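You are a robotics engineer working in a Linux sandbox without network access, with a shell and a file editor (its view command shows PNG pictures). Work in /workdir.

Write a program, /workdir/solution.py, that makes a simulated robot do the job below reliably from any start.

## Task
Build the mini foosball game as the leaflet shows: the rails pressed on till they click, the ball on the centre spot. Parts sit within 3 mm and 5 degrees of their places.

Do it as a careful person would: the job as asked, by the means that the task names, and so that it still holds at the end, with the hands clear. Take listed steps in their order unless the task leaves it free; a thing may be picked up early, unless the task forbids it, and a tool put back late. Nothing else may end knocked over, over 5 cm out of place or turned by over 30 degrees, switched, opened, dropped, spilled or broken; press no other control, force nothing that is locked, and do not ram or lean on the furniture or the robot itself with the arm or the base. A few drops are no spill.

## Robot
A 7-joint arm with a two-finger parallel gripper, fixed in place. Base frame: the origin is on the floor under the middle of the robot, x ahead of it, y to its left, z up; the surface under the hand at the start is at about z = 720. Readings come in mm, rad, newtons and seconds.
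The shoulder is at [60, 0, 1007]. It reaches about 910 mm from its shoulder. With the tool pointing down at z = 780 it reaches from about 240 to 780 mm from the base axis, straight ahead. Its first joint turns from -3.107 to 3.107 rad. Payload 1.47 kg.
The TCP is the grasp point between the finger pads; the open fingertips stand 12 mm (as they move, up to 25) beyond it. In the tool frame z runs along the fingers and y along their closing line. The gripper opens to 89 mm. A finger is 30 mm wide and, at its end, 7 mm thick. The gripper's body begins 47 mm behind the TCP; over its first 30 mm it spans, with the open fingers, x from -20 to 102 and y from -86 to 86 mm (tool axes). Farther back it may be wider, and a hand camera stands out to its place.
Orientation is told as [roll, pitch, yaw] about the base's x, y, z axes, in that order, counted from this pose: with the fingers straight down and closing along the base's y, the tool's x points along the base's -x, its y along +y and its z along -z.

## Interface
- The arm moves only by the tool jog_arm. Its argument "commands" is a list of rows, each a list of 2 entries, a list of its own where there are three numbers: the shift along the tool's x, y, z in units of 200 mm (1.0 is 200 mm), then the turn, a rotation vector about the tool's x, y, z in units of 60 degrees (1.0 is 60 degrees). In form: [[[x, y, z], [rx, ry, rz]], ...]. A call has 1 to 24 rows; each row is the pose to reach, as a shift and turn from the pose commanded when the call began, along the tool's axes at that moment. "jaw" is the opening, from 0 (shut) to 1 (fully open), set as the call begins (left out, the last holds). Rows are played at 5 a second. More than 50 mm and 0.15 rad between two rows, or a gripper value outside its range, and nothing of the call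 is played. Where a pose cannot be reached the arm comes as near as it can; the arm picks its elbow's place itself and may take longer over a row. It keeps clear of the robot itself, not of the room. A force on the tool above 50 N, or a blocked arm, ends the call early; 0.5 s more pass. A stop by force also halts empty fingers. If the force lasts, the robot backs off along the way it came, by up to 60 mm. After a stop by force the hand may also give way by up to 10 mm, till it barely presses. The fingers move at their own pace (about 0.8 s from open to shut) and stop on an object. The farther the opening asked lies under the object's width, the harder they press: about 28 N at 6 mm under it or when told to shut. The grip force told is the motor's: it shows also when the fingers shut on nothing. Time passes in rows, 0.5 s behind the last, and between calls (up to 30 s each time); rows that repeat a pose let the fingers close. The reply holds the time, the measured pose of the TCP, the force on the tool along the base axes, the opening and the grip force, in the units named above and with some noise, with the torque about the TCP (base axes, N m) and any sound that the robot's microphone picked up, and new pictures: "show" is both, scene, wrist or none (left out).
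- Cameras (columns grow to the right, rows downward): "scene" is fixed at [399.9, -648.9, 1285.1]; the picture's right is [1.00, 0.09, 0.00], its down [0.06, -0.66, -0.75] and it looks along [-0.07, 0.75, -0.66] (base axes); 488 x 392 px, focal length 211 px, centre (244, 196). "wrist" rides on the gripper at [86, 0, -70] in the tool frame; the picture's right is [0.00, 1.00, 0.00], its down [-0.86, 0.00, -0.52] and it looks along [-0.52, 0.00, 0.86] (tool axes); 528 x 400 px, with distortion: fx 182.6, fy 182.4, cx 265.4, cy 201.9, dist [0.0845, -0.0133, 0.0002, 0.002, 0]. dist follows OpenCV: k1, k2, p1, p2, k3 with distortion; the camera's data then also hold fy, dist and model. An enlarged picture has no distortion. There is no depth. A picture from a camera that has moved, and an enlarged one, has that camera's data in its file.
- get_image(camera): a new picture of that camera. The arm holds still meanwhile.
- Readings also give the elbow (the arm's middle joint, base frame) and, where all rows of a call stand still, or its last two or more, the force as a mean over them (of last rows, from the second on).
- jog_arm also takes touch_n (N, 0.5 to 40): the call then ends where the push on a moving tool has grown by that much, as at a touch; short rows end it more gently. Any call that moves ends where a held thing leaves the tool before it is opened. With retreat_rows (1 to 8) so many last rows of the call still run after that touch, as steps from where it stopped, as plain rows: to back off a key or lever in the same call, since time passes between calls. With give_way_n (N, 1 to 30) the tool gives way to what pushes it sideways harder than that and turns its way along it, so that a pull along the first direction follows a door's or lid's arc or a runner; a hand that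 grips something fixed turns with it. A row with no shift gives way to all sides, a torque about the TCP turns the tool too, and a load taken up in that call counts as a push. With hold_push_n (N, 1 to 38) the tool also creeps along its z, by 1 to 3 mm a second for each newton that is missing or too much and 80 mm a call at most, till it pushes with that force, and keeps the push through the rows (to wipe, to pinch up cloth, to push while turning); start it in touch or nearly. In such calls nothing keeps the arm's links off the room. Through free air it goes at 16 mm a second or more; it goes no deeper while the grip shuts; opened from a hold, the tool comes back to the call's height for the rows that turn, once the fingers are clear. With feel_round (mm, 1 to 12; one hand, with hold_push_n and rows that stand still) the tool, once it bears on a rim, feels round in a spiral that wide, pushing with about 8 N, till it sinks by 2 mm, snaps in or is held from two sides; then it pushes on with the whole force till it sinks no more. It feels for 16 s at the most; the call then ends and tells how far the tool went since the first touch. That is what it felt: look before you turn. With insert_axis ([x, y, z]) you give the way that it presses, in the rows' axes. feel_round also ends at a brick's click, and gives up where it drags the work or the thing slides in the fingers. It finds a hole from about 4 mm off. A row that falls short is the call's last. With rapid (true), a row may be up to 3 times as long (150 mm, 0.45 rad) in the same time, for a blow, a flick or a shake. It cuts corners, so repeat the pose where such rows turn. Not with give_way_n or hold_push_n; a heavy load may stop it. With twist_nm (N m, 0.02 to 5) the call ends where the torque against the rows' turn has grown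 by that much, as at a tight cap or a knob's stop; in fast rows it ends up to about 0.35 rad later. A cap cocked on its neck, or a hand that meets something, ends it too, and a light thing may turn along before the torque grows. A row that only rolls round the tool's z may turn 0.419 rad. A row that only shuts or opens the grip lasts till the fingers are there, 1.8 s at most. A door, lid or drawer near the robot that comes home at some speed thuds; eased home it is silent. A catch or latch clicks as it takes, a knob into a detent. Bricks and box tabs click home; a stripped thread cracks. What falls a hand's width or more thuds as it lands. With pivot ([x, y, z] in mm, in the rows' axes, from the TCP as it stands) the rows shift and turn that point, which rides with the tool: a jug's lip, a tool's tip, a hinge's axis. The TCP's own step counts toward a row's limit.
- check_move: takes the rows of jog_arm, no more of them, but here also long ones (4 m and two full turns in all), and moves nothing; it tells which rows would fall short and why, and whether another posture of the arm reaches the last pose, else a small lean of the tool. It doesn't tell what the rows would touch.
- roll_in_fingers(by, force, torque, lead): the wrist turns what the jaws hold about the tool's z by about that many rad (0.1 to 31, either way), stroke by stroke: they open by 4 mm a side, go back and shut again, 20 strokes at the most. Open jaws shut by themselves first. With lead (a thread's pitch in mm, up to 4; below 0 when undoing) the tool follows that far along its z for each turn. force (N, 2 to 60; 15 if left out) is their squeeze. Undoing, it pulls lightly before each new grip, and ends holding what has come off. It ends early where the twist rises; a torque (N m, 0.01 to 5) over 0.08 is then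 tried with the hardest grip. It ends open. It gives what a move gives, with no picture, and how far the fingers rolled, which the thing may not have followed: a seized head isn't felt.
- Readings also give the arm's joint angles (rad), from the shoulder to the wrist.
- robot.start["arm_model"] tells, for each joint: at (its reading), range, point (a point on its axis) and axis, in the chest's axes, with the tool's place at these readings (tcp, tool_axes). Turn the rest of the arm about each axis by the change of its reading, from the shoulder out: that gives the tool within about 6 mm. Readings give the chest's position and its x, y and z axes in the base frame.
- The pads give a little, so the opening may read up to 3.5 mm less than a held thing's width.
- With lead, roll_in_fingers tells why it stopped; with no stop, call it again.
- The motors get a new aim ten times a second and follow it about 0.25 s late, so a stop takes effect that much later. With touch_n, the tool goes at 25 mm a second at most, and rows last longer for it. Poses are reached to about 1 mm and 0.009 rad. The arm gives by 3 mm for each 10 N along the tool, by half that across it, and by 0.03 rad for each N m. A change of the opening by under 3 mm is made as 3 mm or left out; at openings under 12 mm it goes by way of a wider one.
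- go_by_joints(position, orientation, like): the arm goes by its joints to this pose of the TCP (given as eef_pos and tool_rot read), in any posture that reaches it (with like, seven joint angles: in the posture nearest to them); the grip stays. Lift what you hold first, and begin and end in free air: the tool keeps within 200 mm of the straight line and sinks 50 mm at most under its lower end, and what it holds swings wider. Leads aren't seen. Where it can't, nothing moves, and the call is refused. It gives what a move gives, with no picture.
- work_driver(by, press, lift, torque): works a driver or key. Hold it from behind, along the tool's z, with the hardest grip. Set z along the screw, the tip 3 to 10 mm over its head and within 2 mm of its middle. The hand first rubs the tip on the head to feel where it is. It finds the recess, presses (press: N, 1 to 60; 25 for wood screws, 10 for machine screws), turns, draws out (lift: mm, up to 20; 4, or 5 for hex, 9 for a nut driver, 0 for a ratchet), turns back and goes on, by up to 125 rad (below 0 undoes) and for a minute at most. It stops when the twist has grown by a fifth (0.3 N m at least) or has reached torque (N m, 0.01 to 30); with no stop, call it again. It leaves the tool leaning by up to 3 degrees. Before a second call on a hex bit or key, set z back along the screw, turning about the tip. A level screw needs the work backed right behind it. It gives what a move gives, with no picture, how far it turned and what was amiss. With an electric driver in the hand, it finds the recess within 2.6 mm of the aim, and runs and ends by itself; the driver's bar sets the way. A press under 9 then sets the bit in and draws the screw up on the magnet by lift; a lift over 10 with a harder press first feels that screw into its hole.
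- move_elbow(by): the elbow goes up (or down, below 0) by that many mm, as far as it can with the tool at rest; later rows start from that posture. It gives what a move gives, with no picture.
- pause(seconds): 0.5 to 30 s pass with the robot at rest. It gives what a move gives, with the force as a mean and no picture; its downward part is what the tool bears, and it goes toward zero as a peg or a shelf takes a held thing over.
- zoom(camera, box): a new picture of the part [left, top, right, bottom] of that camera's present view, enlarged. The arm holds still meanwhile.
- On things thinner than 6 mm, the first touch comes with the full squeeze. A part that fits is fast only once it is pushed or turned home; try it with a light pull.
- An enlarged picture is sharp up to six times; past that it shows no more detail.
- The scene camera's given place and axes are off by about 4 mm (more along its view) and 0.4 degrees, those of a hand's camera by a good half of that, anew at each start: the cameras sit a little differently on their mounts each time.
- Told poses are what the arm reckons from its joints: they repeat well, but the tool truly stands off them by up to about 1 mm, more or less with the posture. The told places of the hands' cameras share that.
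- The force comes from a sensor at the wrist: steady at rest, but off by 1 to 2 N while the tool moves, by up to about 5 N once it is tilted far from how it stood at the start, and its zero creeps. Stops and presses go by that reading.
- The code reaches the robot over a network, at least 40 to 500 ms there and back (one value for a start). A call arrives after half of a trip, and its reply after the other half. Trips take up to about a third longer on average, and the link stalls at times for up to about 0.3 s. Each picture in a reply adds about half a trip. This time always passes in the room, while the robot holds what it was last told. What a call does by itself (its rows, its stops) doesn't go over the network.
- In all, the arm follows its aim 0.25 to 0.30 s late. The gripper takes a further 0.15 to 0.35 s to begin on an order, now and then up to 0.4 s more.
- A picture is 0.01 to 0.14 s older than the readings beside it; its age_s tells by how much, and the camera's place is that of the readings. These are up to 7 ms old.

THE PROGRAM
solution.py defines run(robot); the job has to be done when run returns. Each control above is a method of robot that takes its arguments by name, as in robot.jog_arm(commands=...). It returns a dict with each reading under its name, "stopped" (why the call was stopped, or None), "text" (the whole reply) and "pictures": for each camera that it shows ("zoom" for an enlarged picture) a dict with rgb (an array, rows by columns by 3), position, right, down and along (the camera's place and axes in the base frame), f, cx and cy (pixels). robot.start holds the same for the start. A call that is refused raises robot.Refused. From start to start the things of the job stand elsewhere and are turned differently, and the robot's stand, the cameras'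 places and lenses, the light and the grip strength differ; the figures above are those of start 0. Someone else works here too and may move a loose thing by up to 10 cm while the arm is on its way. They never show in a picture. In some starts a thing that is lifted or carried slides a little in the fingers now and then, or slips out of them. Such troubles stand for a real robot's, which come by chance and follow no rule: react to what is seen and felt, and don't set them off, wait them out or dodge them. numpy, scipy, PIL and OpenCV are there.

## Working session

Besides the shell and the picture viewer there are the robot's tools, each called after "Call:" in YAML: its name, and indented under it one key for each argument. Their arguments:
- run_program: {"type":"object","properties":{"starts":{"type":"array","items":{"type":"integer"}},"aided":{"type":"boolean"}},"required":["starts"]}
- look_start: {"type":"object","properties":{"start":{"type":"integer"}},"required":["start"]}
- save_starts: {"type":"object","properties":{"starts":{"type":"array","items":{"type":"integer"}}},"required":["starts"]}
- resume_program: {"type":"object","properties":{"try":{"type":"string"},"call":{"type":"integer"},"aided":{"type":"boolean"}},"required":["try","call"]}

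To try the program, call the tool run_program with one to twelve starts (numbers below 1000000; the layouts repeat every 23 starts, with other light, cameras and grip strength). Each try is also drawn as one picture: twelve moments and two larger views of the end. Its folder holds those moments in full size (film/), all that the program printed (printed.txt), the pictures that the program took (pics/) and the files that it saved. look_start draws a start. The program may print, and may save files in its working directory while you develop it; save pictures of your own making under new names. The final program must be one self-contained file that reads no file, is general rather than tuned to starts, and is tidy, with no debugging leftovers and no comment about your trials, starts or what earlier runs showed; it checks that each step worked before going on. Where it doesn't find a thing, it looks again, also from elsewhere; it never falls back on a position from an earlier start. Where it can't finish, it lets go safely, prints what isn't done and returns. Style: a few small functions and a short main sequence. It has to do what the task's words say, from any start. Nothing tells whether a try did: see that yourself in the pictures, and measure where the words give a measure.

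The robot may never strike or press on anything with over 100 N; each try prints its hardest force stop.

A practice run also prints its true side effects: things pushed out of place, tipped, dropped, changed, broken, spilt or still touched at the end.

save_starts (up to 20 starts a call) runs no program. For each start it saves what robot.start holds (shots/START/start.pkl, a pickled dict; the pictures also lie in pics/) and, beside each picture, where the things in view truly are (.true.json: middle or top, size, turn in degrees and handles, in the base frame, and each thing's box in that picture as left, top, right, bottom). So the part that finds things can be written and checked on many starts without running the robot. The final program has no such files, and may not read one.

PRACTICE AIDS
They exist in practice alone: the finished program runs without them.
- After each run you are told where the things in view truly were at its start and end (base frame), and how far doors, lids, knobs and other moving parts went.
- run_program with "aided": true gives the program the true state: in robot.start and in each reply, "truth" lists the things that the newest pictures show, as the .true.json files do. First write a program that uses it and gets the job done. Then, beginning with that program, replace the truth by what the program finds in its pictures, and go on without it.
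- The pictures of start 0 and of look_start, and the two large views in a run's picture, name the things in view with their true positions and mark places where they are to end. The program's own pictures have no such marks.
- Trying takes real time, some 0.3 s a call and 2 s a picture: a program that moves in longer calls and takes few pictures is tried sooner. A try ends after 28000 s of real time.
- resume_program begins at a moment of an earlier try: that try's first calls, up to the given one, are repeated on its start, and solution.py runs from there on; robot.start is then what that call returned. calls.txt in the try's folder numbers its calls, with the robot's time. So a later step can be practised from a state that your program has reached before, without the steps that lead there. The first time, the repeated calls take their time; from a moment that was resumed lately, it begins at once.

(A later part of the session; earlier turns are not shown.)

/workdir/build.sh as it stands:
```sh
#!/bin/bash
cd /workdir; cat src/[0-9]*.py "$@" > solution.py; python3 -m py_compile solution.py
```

```bash
cd /workdir && cat src/50_find* src/60_world*
```

```text
# ---------------------------------------------------------------- finding by colour

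def filled(views, colour, points, others, doubt=0.1):
    """How well the views agree that the colour is at these points (an array of rows by columns)."""
    shown, seen = np.moveaxis(sum(view.sample(view.colour(colour, others), points) for view in views), -1, 0)
    return (shown / (seen + doubt)) ** 2


def contrast(shape, pose, views, others):
    """Near 1 where the part's colours fill its place and stop at its bounds."""
    return np.mean([filled(views, colour, put(pose, rows[None, :, :3]), others) @ rows[:, 3]
                    for colour, rows in shape.probes.items()])


def measure(shape, pose, views, shift, others=(), fallen=False):
    """Fits a part that may be off by the shift; returns how sure that is, and its pose.

    Unless it has fallen, it stays as high and as upright as it is; only rods and the ball have no fixed height.
    """
    play = shape.play(shift) * (1 if fallen or shape in (*RODS, BALL) else np.array([1, 1, 0, 0, 0, 1]))
    fits = [fit(shape, pose @ turn, views, play, pose @ shape.middle, others)
            for turn in shape.alike if fallen or turn[2, 2] > 0.99]
    pose, support = max(fits, key=lambda result: result[1])
    return support * contrast(shape, pose, views, others), frame(pose[:3, 3]) if shape is BALL else pose


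def apart(shape, one, other):
    """How far the part's corners lie from each other in two poses."""
    return min(norm(put(one @ twin, shape.corners) - put(other, shape.corners), axis=1).max()
               for twin in shape.twins)


def clearance(shape, pose, kind, place):
    """How far a part keeps from another."""
    return distance(put(inv(place) @ pose, shape.points), kind.boxes).min()


def seated(shape, pose, spot):
    misses = (twist(spot, pose @ twin) for twin in shape.twins)
    return any(norm(miss[:2]) < 2.2 and abs(miss[2]) < 2.8 and (shape is BALL or norm(miss[3:]) < 0.08)
               for miss in misses)


def overlaps(shape, pose, others):
    """How many of the others, given as (shape, pose), take up the part's place."""
    points = put(pose, shape.filling)
    return sum(np.mean(distance(put(inv(place), points), kind.boxes) < 1.5) > 0.15 for kind, place in others)


def off_bench(points):
    """Which points, given in the bench's axes, lie over the floor or in the leaflet's stand."""
    x, y, z = points.T
    return (y < -340) | (y > LEAFLET_FOOT + LEAFLET_SLOPE * z) & (abs(x) < LEAFLET_HALF)


class Search:
    """Looks for one kind of part over a rectangle of the table, in a space in which the views mark its colours."""

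    def __init__(self, shape, views, axes, low, high, others=(), cell=3.0):
        self.shape, self.views, self.others, self.cell = shape, views, others, cell
        self.axes, self.low = turned(heading(axes[:3, 0]), (*axes[:2, 3], TABLE)), np.array((*low, 0))
        sides = [np.arange(*ends, cell) for ends in zip(self.low, (*high, 130))]
        cells = put(self.axes, lattice(*sides)).astype(np.float32).reshape(len(sides[0]), -1, 3)
        self.spaces = {colour: np.pad(filled(views, colour, cells, others, 0.6).reshape(*map(len, sides)), 1)
                       for colour in shape.probes}
        self.random = np.random.default_rng(0)

    def scores(self, turns, places):
        total = 0
        for colour, rows in self.shape.probes.items():
            cells = np.rint((turns @ rows[:, :3].T + (places - self.low)[..., None]) / self.cell).astype(int) + 1
            space = self.spaces[colour]
            total += space.ravel()[np.ravel_multi_index(cells.transpose(1, 0, 2), space.shape, "clip")] @ rows[:, 3]
        sunk = np.maximum(-6 - self.lowest(turns) - places[:, 2], 0)
        return total / len(self.spaces) - 0.03 * sunk - (self.shape is not BOARD) * off_bench(places)

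    def lowest(self, turns):
        return (turns[:, 2] @ self.shape.corners.T).min(1)

    def rests(self, count, fallen):
        """Turns and heights: as such parts are laid out, or on any side, aslant and on top of other things."""
        random = self.random
        if not fallen:
            rests = np.array(self.shape.rests)[random.integers(len(self.shape.rests), size=count)]
            return rests[:, :3, :3], rests[:, 2, 3] - TABLE
        sides = Rotation.from_rotvec(random.choice([hold.turn for hold in (*self.shape.holds[:1], *self.shape.spares)],
                                                   count))
        tilts = Rotation.from_rotvec(random.normal(0, 0.6, (count, 3)) * random.random((count, 1)) ** 2)
        turns = (tilts * sides.inv()).as_matrix()
        return turns, 90 * random.random(count) ** 2 - self.lowest(turns)

    def seeds(self, count, fallen):
        """Poses in which some point of the part lies on a narrow patch of its colour."""
        colour, random = min(self.spaces, key=lambda name: self.spaces[name].sum()), self.random
        space, inside = self.spaces[colour][1:, 1:, 1:], self.shape.probes[colour][::2, :3]
        side = int(self.shape.size / self.cell) | 1
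        patches = np.maximum(space - cv2.blur(space, (side, side)), 0) ** 3 + 1e-9
        turns, heights = self.rests(count, fallen)
        turns = Rotation.from_rotvec(random.uniform(-PI, PI, (count, 1)) * UP).as_matrix() @ turns
        arms = (turns @ inside[random.integers(len(inside), size=count), :, None])[..., 0]
        layers = np.rint((heights + arms[:, 2]) / self.cell).clip(0, space.shape[2] - 1)
        cells = np.zeros((count, 2))
        for layer in np.unique(layers):
            shares, chosen = np.cumsum(patches[..., int(layer)], dtype=float), layers == layer
            drawn = np.searchsorted(shares, random.uniform(0, shares[-1], chosen.sum()))
            cells[chosen] = np.transpose(np.unravel_index(drawn, space.shape[:2]))
        return turns, self.low + np.c_[self.cell * cells - arms[:, :2], heights]

    def guesses(self, fallen=False):
        """Poses that suit the colours, the best first."""
        turns, places = self.seeds(60000 * (1 + 2 * fallen), fallen)
        scores, free = self.scores(turns, places), np.array([1, 1, fallen, fallen, fallen, 1])
        for count, step in [(4000, 12)] * (8 + 16 * fallen) + [(1500, 6)] * (10 + 20 * fallen) + [(500, 2)] * 14:
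            order = np.argsort(-scores)
            marks = np.c_[places, turns[:, :, 0] * self.shape.corners[-1, 0] / 3, 8 * turns[:, :, 2]]
            kinds = np.rint(marks[order] / 8) @ self.random.random(9)
            best = np.resize(order[np.sort(np.unique(kinds, return_index=True)[1])][:count], count)
            turns, places, scores = turns[best], places[best], scores[best]
            moves = self.random.normal(0, step, (count, 6)) * self.random.random((count, 6)) * free
            tried = Rotation.from_rotvec(moves[:, 3:] / self.shape.size).as_matrix() @ turns, places + moves[:, :3]
            better = self.scores(*tried) > scores
            turns[better], places[better] = tried[0][better], tried[1][better]
            scores[better] = self.scores(turns[better], places[better])
        return [self.axes @ frame(places[k], Rotation.from_matrix(turns[k]).as_rotvec()) for k in np.argsort(-scores)]

    def rated(self, count, fallen=False):
        """That many unlike guesses, fitted to the edges, as (rating, pose) with the best first."""
        shape, tried = self.shape, []
        for pose in self.guesses(fallen):
            if len(tried) < count and all(apart(shape, pose, other) > 25 for _, other in tried) \
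                    and overlaps(shape, pose, tried) < 2 + fallen and not overlaps(shape, pose, self.others):
                tried.append((shape, pose))
        rated = [measure(shape, pose, self.views, 2.5 * self.cell, self.others, fallen) for _, pose in tried]
        return sorted(rated, key=lambda entry: -entry[0])

    def candidates(self, supports):
        """The few likeliest poses of a part that lies in any way on the table, the board or the supporting points."""
        shape, found, tree = self.shape, [], KDTree(supports)
        for rating, pose in sorted(self.rated(3) + self.rated(8, fallen=True), key=lambda entry: -entry[0]):
            points = put(pose, shape.points)
            borne = points[:, 2].min() < TABLE + 34 or tree.query(points)[0].min() < 15
            if borne and rating > shape.least / 4 and all(apart(shape, pose, other) > 15 for other in found):
                found.append(pose)
        return found[:3]

    def find(self, count=1):
        """The poses of up to that many such parts: as they are laid out, or else fallen."""
        found = []
        for fallen in (False, True) if self.shape.spares else (False,):
            for rating, pose in self.rated(2 + 2 * count, fallen) if len(found) < count else ():
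                if rating > self.shape.least and not overlaps(self.shape, pose, found):
                    found.append((self.shape, pose))
        return [pose for _, pose in found[:count]]


# ---------------------------------------------------------------- where things are

SEARCH_ORDER = (*WALLS, *RODS, *RAILS, POST, BALL)


class World:
    """The board, the parts that are built in (placed on the board) and the loose ones (placed in the room)."""

    def __init__(self, robot):
        self.arm = Arm(robot)
        self.camera = Camera(self.arm)
        self.board, self.built, self.loose, self.holders, self.surveys = None, [], [], [], 0

    def things(self, without=()):
        loose = [(shape, pose) for shape, pose in self.loose if not any(pose is other for other in without)]
        return [(BOARD, self.board), *((shape, self.board @ spot) for shape, spot in self.built), *loose]

    def obstacles(self, without=()):
        """Points on the known parts and their holders, on the board's rim and on the leaflet's stand behind it."""
        behind = lattice(spaced(-LEAFLET_HALF, LEAFLET_HALF, 12), [LEAFLET_FOOT], spaced(0, 270, 12))
        behind[:, 1] += LEAFLET_SLOPE * behind[:, 2]
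        parts = [put(pose, shape.points) for shape, pose in self.things(without)[1:]]
        return np.vstack([put(self.bench(), behind), put(self.board, RIM), *self.holders, *parts])

    def forget(self, shape, pose):
        self.loose = [(kind, other) for kind, other in self.loose if kind is not shape or apart(shape, pose, other) > 5]

    def bench(self):
        """Axes under the board's middle, with y away from the robot."""
        away = self.board[:3, 1] @ (self.board[:3, 3] - self.arm.shoulder)
        return self.board @ turned(PI * (away < 0), (0, 0, -24))

    def steps(self):
        """The leaflet's steps; of two like parts, the one on the robot's side comes first."""
        facing = inv(self.board) @ raised(self.bench(), 24)
        return [(shape, facing @ spot if len(shape.twins) > 1 else spot) for shape, spot in STEPS]

    def view_of(self, target, spin, away, lean=0.0):
        with suppress(Trouble):
            self.arm.travel(self.camera.stance(np.array(target), spin, away, lean))
        return self.camera.look()

    def find_board(self):
        """Looks where the scene camera suggests, and then all along the robot's front."""
        scene = Search(BOARD, [self.camera.scene()], frame(self.arm.shoulder), (-750, -750), (750, 750), cell=8.0)
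        bearing = self.arm.polar(self.arm.pose)[0]
        front = [turned(bearing + turn, self.arm.shoulder) @ frame((520, 0, 0)) for turn in (0, 0.7, -0.7)]
        for spot in (scene.guesses()[0], *front):
            view = self.view_of((*spot[:2, 3], TABLE), 0, 380)
            rating, pose = Search(BOARD, [view], spot, (-350, -350), (350, 350), cell=5.0).rated(4)[0]
            if rating > BOARD.least / (2 if self.built else 1):
                self.board = pose
                self.arm.turning_radius = self.arm.polar(self.board)[1] - 70
                return
        raise Trouble("the board was not found")

    def calibrate(self):
        """Finds how the camera truly sits on the hand, from the board seen in several directions."""
        marks, seen = BOARD.edges[::10, :3], []
        for spin, away, lean in ((0, 200, 0.3), (1.2, 230, 0), (2.5, 230, 0.15), (0, 260, -0.2), (-1.5, 230, 0)):
            view = self.view_of(self.board[:3, 3], spin, away, lean)
            pose = fit(BOARD, self.board, [view], (16, 16, 0, 0, 0, 0.05))[0]
            pose, support = fit(BOARD, pose, [view], (2, 2, 8, 0.015, 0.015, 0.01))
            if support > 0.45:
                shown = marks[view.sees(put(pose, marks))]
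                seen.append((view, shown, view.pixels(put(pose, shown))))

        def misses(values):
            error, board = frame(values[:3], values[3:6]), self.board @ turned(values[9], values[6:9])
            pixels = [view.pixels(put(view.pose @ inv(view.pose @ error) @ board, shown)) - at
                      for view, shown, at in seen]
            return np.r_[0.3 * np.vstack(pixels).ravel(), values[:3] / 3, values[3:6] / 0.007, values[8] / 0.5]

        if len(seen) < 3:
            raise Trouble("the board was not seen well enough")
        values = least_squares(misses, np.zeros(10), x_scale="jac", loss="soft_l1").x
        self.camera.mount = self.camera.mount @ frame(values[:3], values[3:6])
        self.board = self.board @ turned(values[9], values[6:9])
        self.camera.table = table_colour([view for view, _, _ in seen], self.bench())

    def track_board(self, view, held=(), shift=4):
        """Measures the board anew in a close view."""
        others = [*self.things()[1:], *held]
        pose, support = fit(BOARD, self.board, [view], (shift, shift, 1.5, 0, 0, shift / 200), others=others)
        if support < 0.5:
            raise Trouble("the board is not where it was")
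        self.board = pose

    def check_board(self):
        """Measures the board from above, after finding it anew if it has been moved; returns that view."""
        for _ in range(3):
            view = self.view_of(self.board[:3, 3], 0, 230)
            with suppress(Trouble):
                self.track_board(view, shift=16)
                return view
            self.find_board()
        raise Trouble("the board was not seen well enough")

    def survey(self):
        """Looks over the whole bench from both sides, each time from other places, and lists the loose parts."""
        bench, views, side = self.bench(), [], (-1) ** self.surveys
        for spin, y, order in ((0, -50, 1), (2.6 * side, -130, -1)):
            views += [self.view_of(put(bench, (x - 40 * (side < 0), y, 0)), spin, 360)
                      for x in np.linspace(-500, 460, 7)[::order]]
        self.loose, self.surveys = [], self.surveys + 1
        space = views, bench, (-760, -400), (760, 300)
        for shape in SEARCH_ORDER:
            missing = sum(kind is shape for kind, _ in STEPS) - sum(kind is shape for kind, _ in self.built)
            if missing:
                self.loose += [(shape, pose) for pose in Search(shape, *space, self.things(), 4.0).find(missing)]
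        self.holders = self.holders or [put(level(pose), RACK if shape in RODS else STAND) for shape, pose in self.loose
                                        if shape is SIDE_WALL or shape in RODS and abs(pose[2, 3] - TABLE - 49) < 3]
        return space

    def known(self, shape):
        return [pose for kind, pose in self.loose if kind is shape]

    def locate(self, shape):
        """Finds a part of which none is known to stand: where one was seen lying, or else on the whole bench."""
        for attempt in range(3):
            space = attempt and self.survey()
            guesses = self.known(shape)
            for pose in guesses[:1]:
                self.forget(shape, pose)
            if space and not guesses:
                guesses = Search(shape, *space, self.things(), 4.0).candidates(self.obstacles())
            if self.identify(shape, guesses):
                return self.known(shape)[-1:]
        raise Trouble("it was not found")

    def review(self, shape, pose, views):
        """Notes where a loose part is now, which may have been pushed or knocked over."""
        self.forget(shape, pose)
        rating, seen = measure(shape, pose, views, 8, self.things(), not upright(pose))
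        if rating < 1.3 * shape.least:
            found = Search(shape, views, pose, (-200, -200), (200, 200), self.things()).find()
            seen = next((other for other in found if rating < shape.least / 2 or apart(shape, pose, other) < 60), pose)
        self.loose.append((shape, seen))

    def search_near(self, shape, spot):
        """Looks round about for a part that has been moved or has fallen; returns its pose in a list, if found."""
        bench = self.bench()
        x, y = np.clip(put(inv(bench), spot)[:2], (-600, -220), (600, 30))
        views = [self.view_of(put(bench, (x + shift, y, 0)), spin, 320)
                 for spin, shift in ((0, -120), (0, 120), (1.3, 0), (2.6, 120), (2.6, -120))]
        for kind, pose in self.loose:
            if norm((put(pose, kind.filling) - spot)[:, :2], axis=1).min() < 160:
                self.review(kind, pose, views)
        search = Search(shape, views, bench, (x - 320, -380), (x + 320, 240), self.things())
        return self.identify(shape, search.candidates(self.obstacles()))

    def identify(self, shape, guesses):
        """Looks closely at guesses from three sides; the one that proves truest is noted and returned in a list."""
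        best, found = shape.least / 2, None
        for pose in guesses:
            views = []
            for spin in (-2.1, 0, 2.1):
                with suppress(Trouble):
                    self.arm.travel(self.camera.stance(put(pose, shape.corners).mean(0), spin, 200, slope=0.6), jaw=1)
                views += self.camera.study(shape, pose, 400)
            for shift in (8, 2):
                rating, pose = measure(shape, pose, views, shift, self.things(), fallen=True)
            if rating > best:
                best, found = rating, pose
            if rating > shape.least:
                break
        if found is None:
            return []
        self.loose.append((shape, raised(found, max(0, TABLE - put(found, shape.points)[:, 2].min()))))
        return self.known(shape)[-1:]

    def inspect(self, shape, spot):
        """Measures a part against the board, from above and from beside; returns its pose, if it is about there."""
        arm, views = self.arm, []
        for side in (0, 70):
            arm.line(max((arm.pose @ frame((0, way, 0)) for way in (-side, side)), key=arm.spare_reach))
            views.append(self.camera.look())
            self.track_board(views[-1], [(shape, self.board @ spot)])
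            views[-1].pose, views[-1].hand = inv(self.board) @ views[-1].pose, inv(self.board) @ views[-1].hand
        fits = [fit(shape, spot, views, (shift, shift, shift, 5 * turn, turn, turn), others=self.built)
                for shift, turn in ((2, 0.01), (8, 0.05))]
        pose, support = max(fits[0], (fits[1][0], fits[1][1] - 0.03), key=lambda result: result[1])
        if support < 0.3:
            raise Trouble("it is not seen in its place")
        return self.board @ pose

    def strays(self):
        """The steps of those rods that have been pushed out of place again; they no longer count as built."""
        views = [self.check_board(), self.view_of(self.board[:3, 3], 1.5, 220)]
        rods = [(shape, spot) for shape, spot in self.built if shape in RODS]
        self.built = [(shape, spot) for shape, spot in self.built if shape not in RODS]
        fits = [fit(shape, self.board @ spot, views, shape.play(3), others=self.things()) for shape, spot in rods]
        sound = [support > 0.45 and seated(shape, pose, self.board @ spot)
                 for (shape, spot), (pose, support) in zip(rods, fits)]
        self.built += [step for step, good in zip(rods, sound) if good]
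        return [step for step, good in zip(rods, sound) if not good]
```

```bash
cd /workdir && cp -r src src_032 && ./build.sh dbg/log.py && cat dbg/log.py | head -80 && cat sm2.sh lg.sh
```

```text
# ======== debugging hooks
import time as _time, pickle as _pickle, traceback as _tb, re as _re
_L=open('log.txt','w'); _F=open('fits.pkl','wb'); _S=dict(t=0,n=0,truth=[],views=0)
def LOG(*a): print(f"[{_S['n']} {_S['t']:.0f}]",*a,file=_L,flush=True)
def _f(v,n=1): return '('+' '.join(f'{x:.{n}f}' for x in np.ravel(v))+')'
def _tw(a,b): t=twist(a,b); return _f(t[:3],2)+_f(np.degrees(t[3:]),2)
class _Robot:
    def __init__(s,r):
        s.r=r; s.start=r.start; s.Refused=r.Refused
    def __getattr__(s,k):
        def call(**kw):
            r=getattr(s.r,k)(**kw); _S['n']+=1; _S['t']=r.get('t',_S['t'])
            if r.get('truth'): _S['truth']=r['truth']
            if r.get('pictures'): _S['views']+=1
            if k not in('zoom','get_image','check_move'):
                o={a:(round(b,2) if isinstance(b,float) else b) for a,b in kw.items() if a not in('commands','insert_axis','position','orientation','like')}
                extra=[l for l in r['text'].split('\n') if not _re.match(r'(t|eef_pos|tool_rot|force|wrist_torque|gripper_width|finger_force|joint angles|elbow|chest position|chest axes|joints allow[^:]*|mean force):',l) and l.strip()]
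                LOG('  .',k,len(kw.get('commands',())),o or '',_f(r['eef_pos']),_f(np.degrees(r['tool_rot'])),'F',_f(r['force']),'T',_f(r['wrist_torque'],2),'w',r['gripper_width'],'J3/7',_f(np.array(r['joint angles'])[[2,6]],2),' | '.join(extra).replace('the force on the tool changed by as much as was asked; the commanded pose now lies on the row\'s line, as far along as the tool got','TOUCH')[:400])
            return r
        return call
def _wrap(name,after,owner=None):
    g=globals(); f=getattr(owner,name) if owner else g[name]
    def w(*a,**k):
        try: r=f(*a,**k)
        except Trouble as e: LOG('TROUBLE in',name,e); raise
        after(r,*a,**k); return r
    if owner: setattr(owner,name,w)
    else: g[name]=w
_depth=[0]
def _draw(view,shape,pose):
    im=view.rgb.clip(0,255).astype('u1')
    P=put(pose,shape.outline(put(inv(pose),view.pose[:3,3]))[:,:3]); P=P[view.sees(P)]
    for u,v in view.pixels(P): im[int(round(v)):,int(round(u)):][:2,:2]=(255,0,255)
    return im
def _fit_after(r,shape,pose,views,spread,axes=None,others=()):
    if len(views)<=4:
        _pickle.dump(dict(n=_S['n'],k=[v.k for v in views],shape=shape.name,pose=pose,got=r,spread=spread,axes=axes,others=[(k.name,p) for k,p in others],views=[(v.focal,v.centre,v.pose,v.hand,v.opening) for v in views]),_F); _F.flush()
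        if r[1]>=_S.get(('best',_S['n']),0):
            A=pose if axes is None else axes
            LOG('  fit',shape.name,len(views),_tw(A,r[0]@inv(pose)@A),round(r[1],2))
            _S[('best',_S['n'])]=r[1]; cv2.imwrite(f"v{_S['n']:04d}.jpg",np.hstack([_draw(v,shape,r[0]) for v in views])[...,::-1],[1,92])
_V=[]
_wrap('__init__',lambda r,v,*a: (setattr(v,'k',_S['views']),_V.append(v),_V.__setitem__(slice(0,max(0,len(_V)-20)),[None]*max(0,len(_V)-20))),View)
_wrap('fit',_fit_after)
_wrap('measure',lambda r,shape,pose,views,*a,**k: len(views)<=4 and LOG(' measure',shape.name,round(r[0],2),_f(r[1][:3,3]),_f(r[1][2,:3],2)))
def _lean(p): return round(float(np.degrees(np.arccos(np.clip(-p[2,2],-1,1)))))
def _ptxt(r,h): return 'none' if r.pose is None else ' '.join(map(str,(round(r.cost),_f(r.pose[:3,3]),'up',_f(r.pose[2,:3],2),'grip',_f(r.grip.tool[:3,3]),r.grip.opening,'lean',_lean(r.pose@r.grip.tool),_lean(r.goal@r.grip.tool),'spin',round(h.arm.polar(r.pose@r.grip.tool)[3],2),round(h.arm.polar(r.goal@r.grip.tool)[3],2),'to',_f((inv(h.world.bench())@r.goal)[:3,3],0),_f(r.goal[2,:3],0))))
_wrap('plan',lambda r,h,shape,*a,**k: LOG('PLAN',shape.name,_ptxt(r,h)))
_wrap('clearing',lambda r,h,shape,pose: LOG('CLEARING',shape.name,_f(h.world.bench()[:3,:3].T@r,0)))
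_wrap('strays',lambda r,w: LOG('STRAYS',[s.name for s,_ in r]),World)
_wrap('review',lambda r,w,shape,pose,v: apart(shape,pose,w.loose[-1][1])>6 and LOG('REVIEW',shape.name,_f(pose[:3,3],0),_f(w.loose[-1][1][:3,3],0),_f(w.loose[-1][1][2,:3],1)),World)
_wrap('survey',lambda r,w: LOG('SURVEY missing',[s.name for s in SEARCH_ORDER if sum(k is s for k,_ in STEPS)>sum(k is s for k,_ in w.things())]),World)
_wrap('rated',lambda r,s,n,fallen=False: LOG('FALLEN' if fallen else 'FIND',s.shape.name,*[f'{a:.2f}{_f(p[:3,3],0)}{_f(p[2,:3],1)}' for a,p in r[:n//2+1]]),Search)
_wrap('identify',lambda r,w,shape,g: LOG('IDENTIFY',shape.name,len(g),*[_f(p[:3,3])+_f(p[2,:3],2) for p in r]),World)
_wrap('calibrate',lambda r,w: LOG('CAL',_f(w.camera.mount[:3,3],2),_f(Rotation.from_matrix(w.camera.mount[:3,:3]).as_rotvec(),5),_f(w.board[:3,3])),World)
_wrap('inspect',lambda r,w,shape,spot: LOG('INSPECT',shape.name,_tw(w.board@spot,r),round(_S.get(('best',_S['n']),0),2),'' if seated(shape,r,w.board@spot) else 'NOT SEATED'),World)
for _n in ('grasp','insert','set_down','press','drag'): _wrap(_n,lambda r,h,*a,_n=_n,**k: LOG(_n.upper(),h.shape.name,'done'),Hand)
_near=World.search_near
def _search_near(w,shape,spot):
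    i=len(_V); r=_near(w,shape,spot)
    _pickle.dump(dict(shape=shape.name,spot=spot,table=w.camera.table,things=[(s.name,p) for s,p in w.things()[:len(w.things())-len(r)]],found=r,truth=_S['truth'],views=[(v.rgb.astype('u1'),v.focal,v.centre,v.pose,v.hand,v.opening,v.k) for v in _V[i:] if v]),open(f"near{_S['n']:04d}.pkl",'wb')); return r
World.search_near=_search_near
_run=run
def run(robot):
    t0=_time.process_time()
    try: _run(_Robot(robot))
    except Exception: LOG(_tb.format_exc()); print(_tb.format_exc().strip().split('\n')[-1])
    LOG('END cpu',round(_time.process_time()-t0),'views',_S['views'])
#!/bin/bash
# sm2.sh run [from] [to]: recovery story
r=$(basename $1); awk -F'[][ ]' -v a=${2:-0} -v b=${3:-99999} '$2>=a && $2<=b' /workdir/runs/$r/log.txt | grep -E 'WILL|DROPPED|TROUBLE|heard: [^s]|SURVEY|NOT SEATED|SET_DOWN|DRAG|CLEARING|REVIEW|STRAYS|IDENTIFY|TRUE|FALLEN|END|Error|Refused|left the tool|out of reach' | grep -v 'by the harness' | sed -E 's/\. jog_arm [0-9]+ (\{[^}]*\})? *(\([^)]*\)).* (heard|stopped)/\2 \3/; s/\. jog_arm.*out of reach.*/short/; s/  */ /g; s/-0\.0+\b/0/g; s/\b0\.0+\b/0/g' | cut -c1-${W:-170}
#!/bin/bash
# lg.sh run from to : the log's calls in that range
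awk -F'[][ ]' -v a=$2 -v b=$3 '$2>=a && $2<=b' /workdir/runs/$1/log.txt | sed 's/ J3.7 ([^)]*)//; s/jog_arm //; s/  */ /g' | cut -c1-${4:-190}
```

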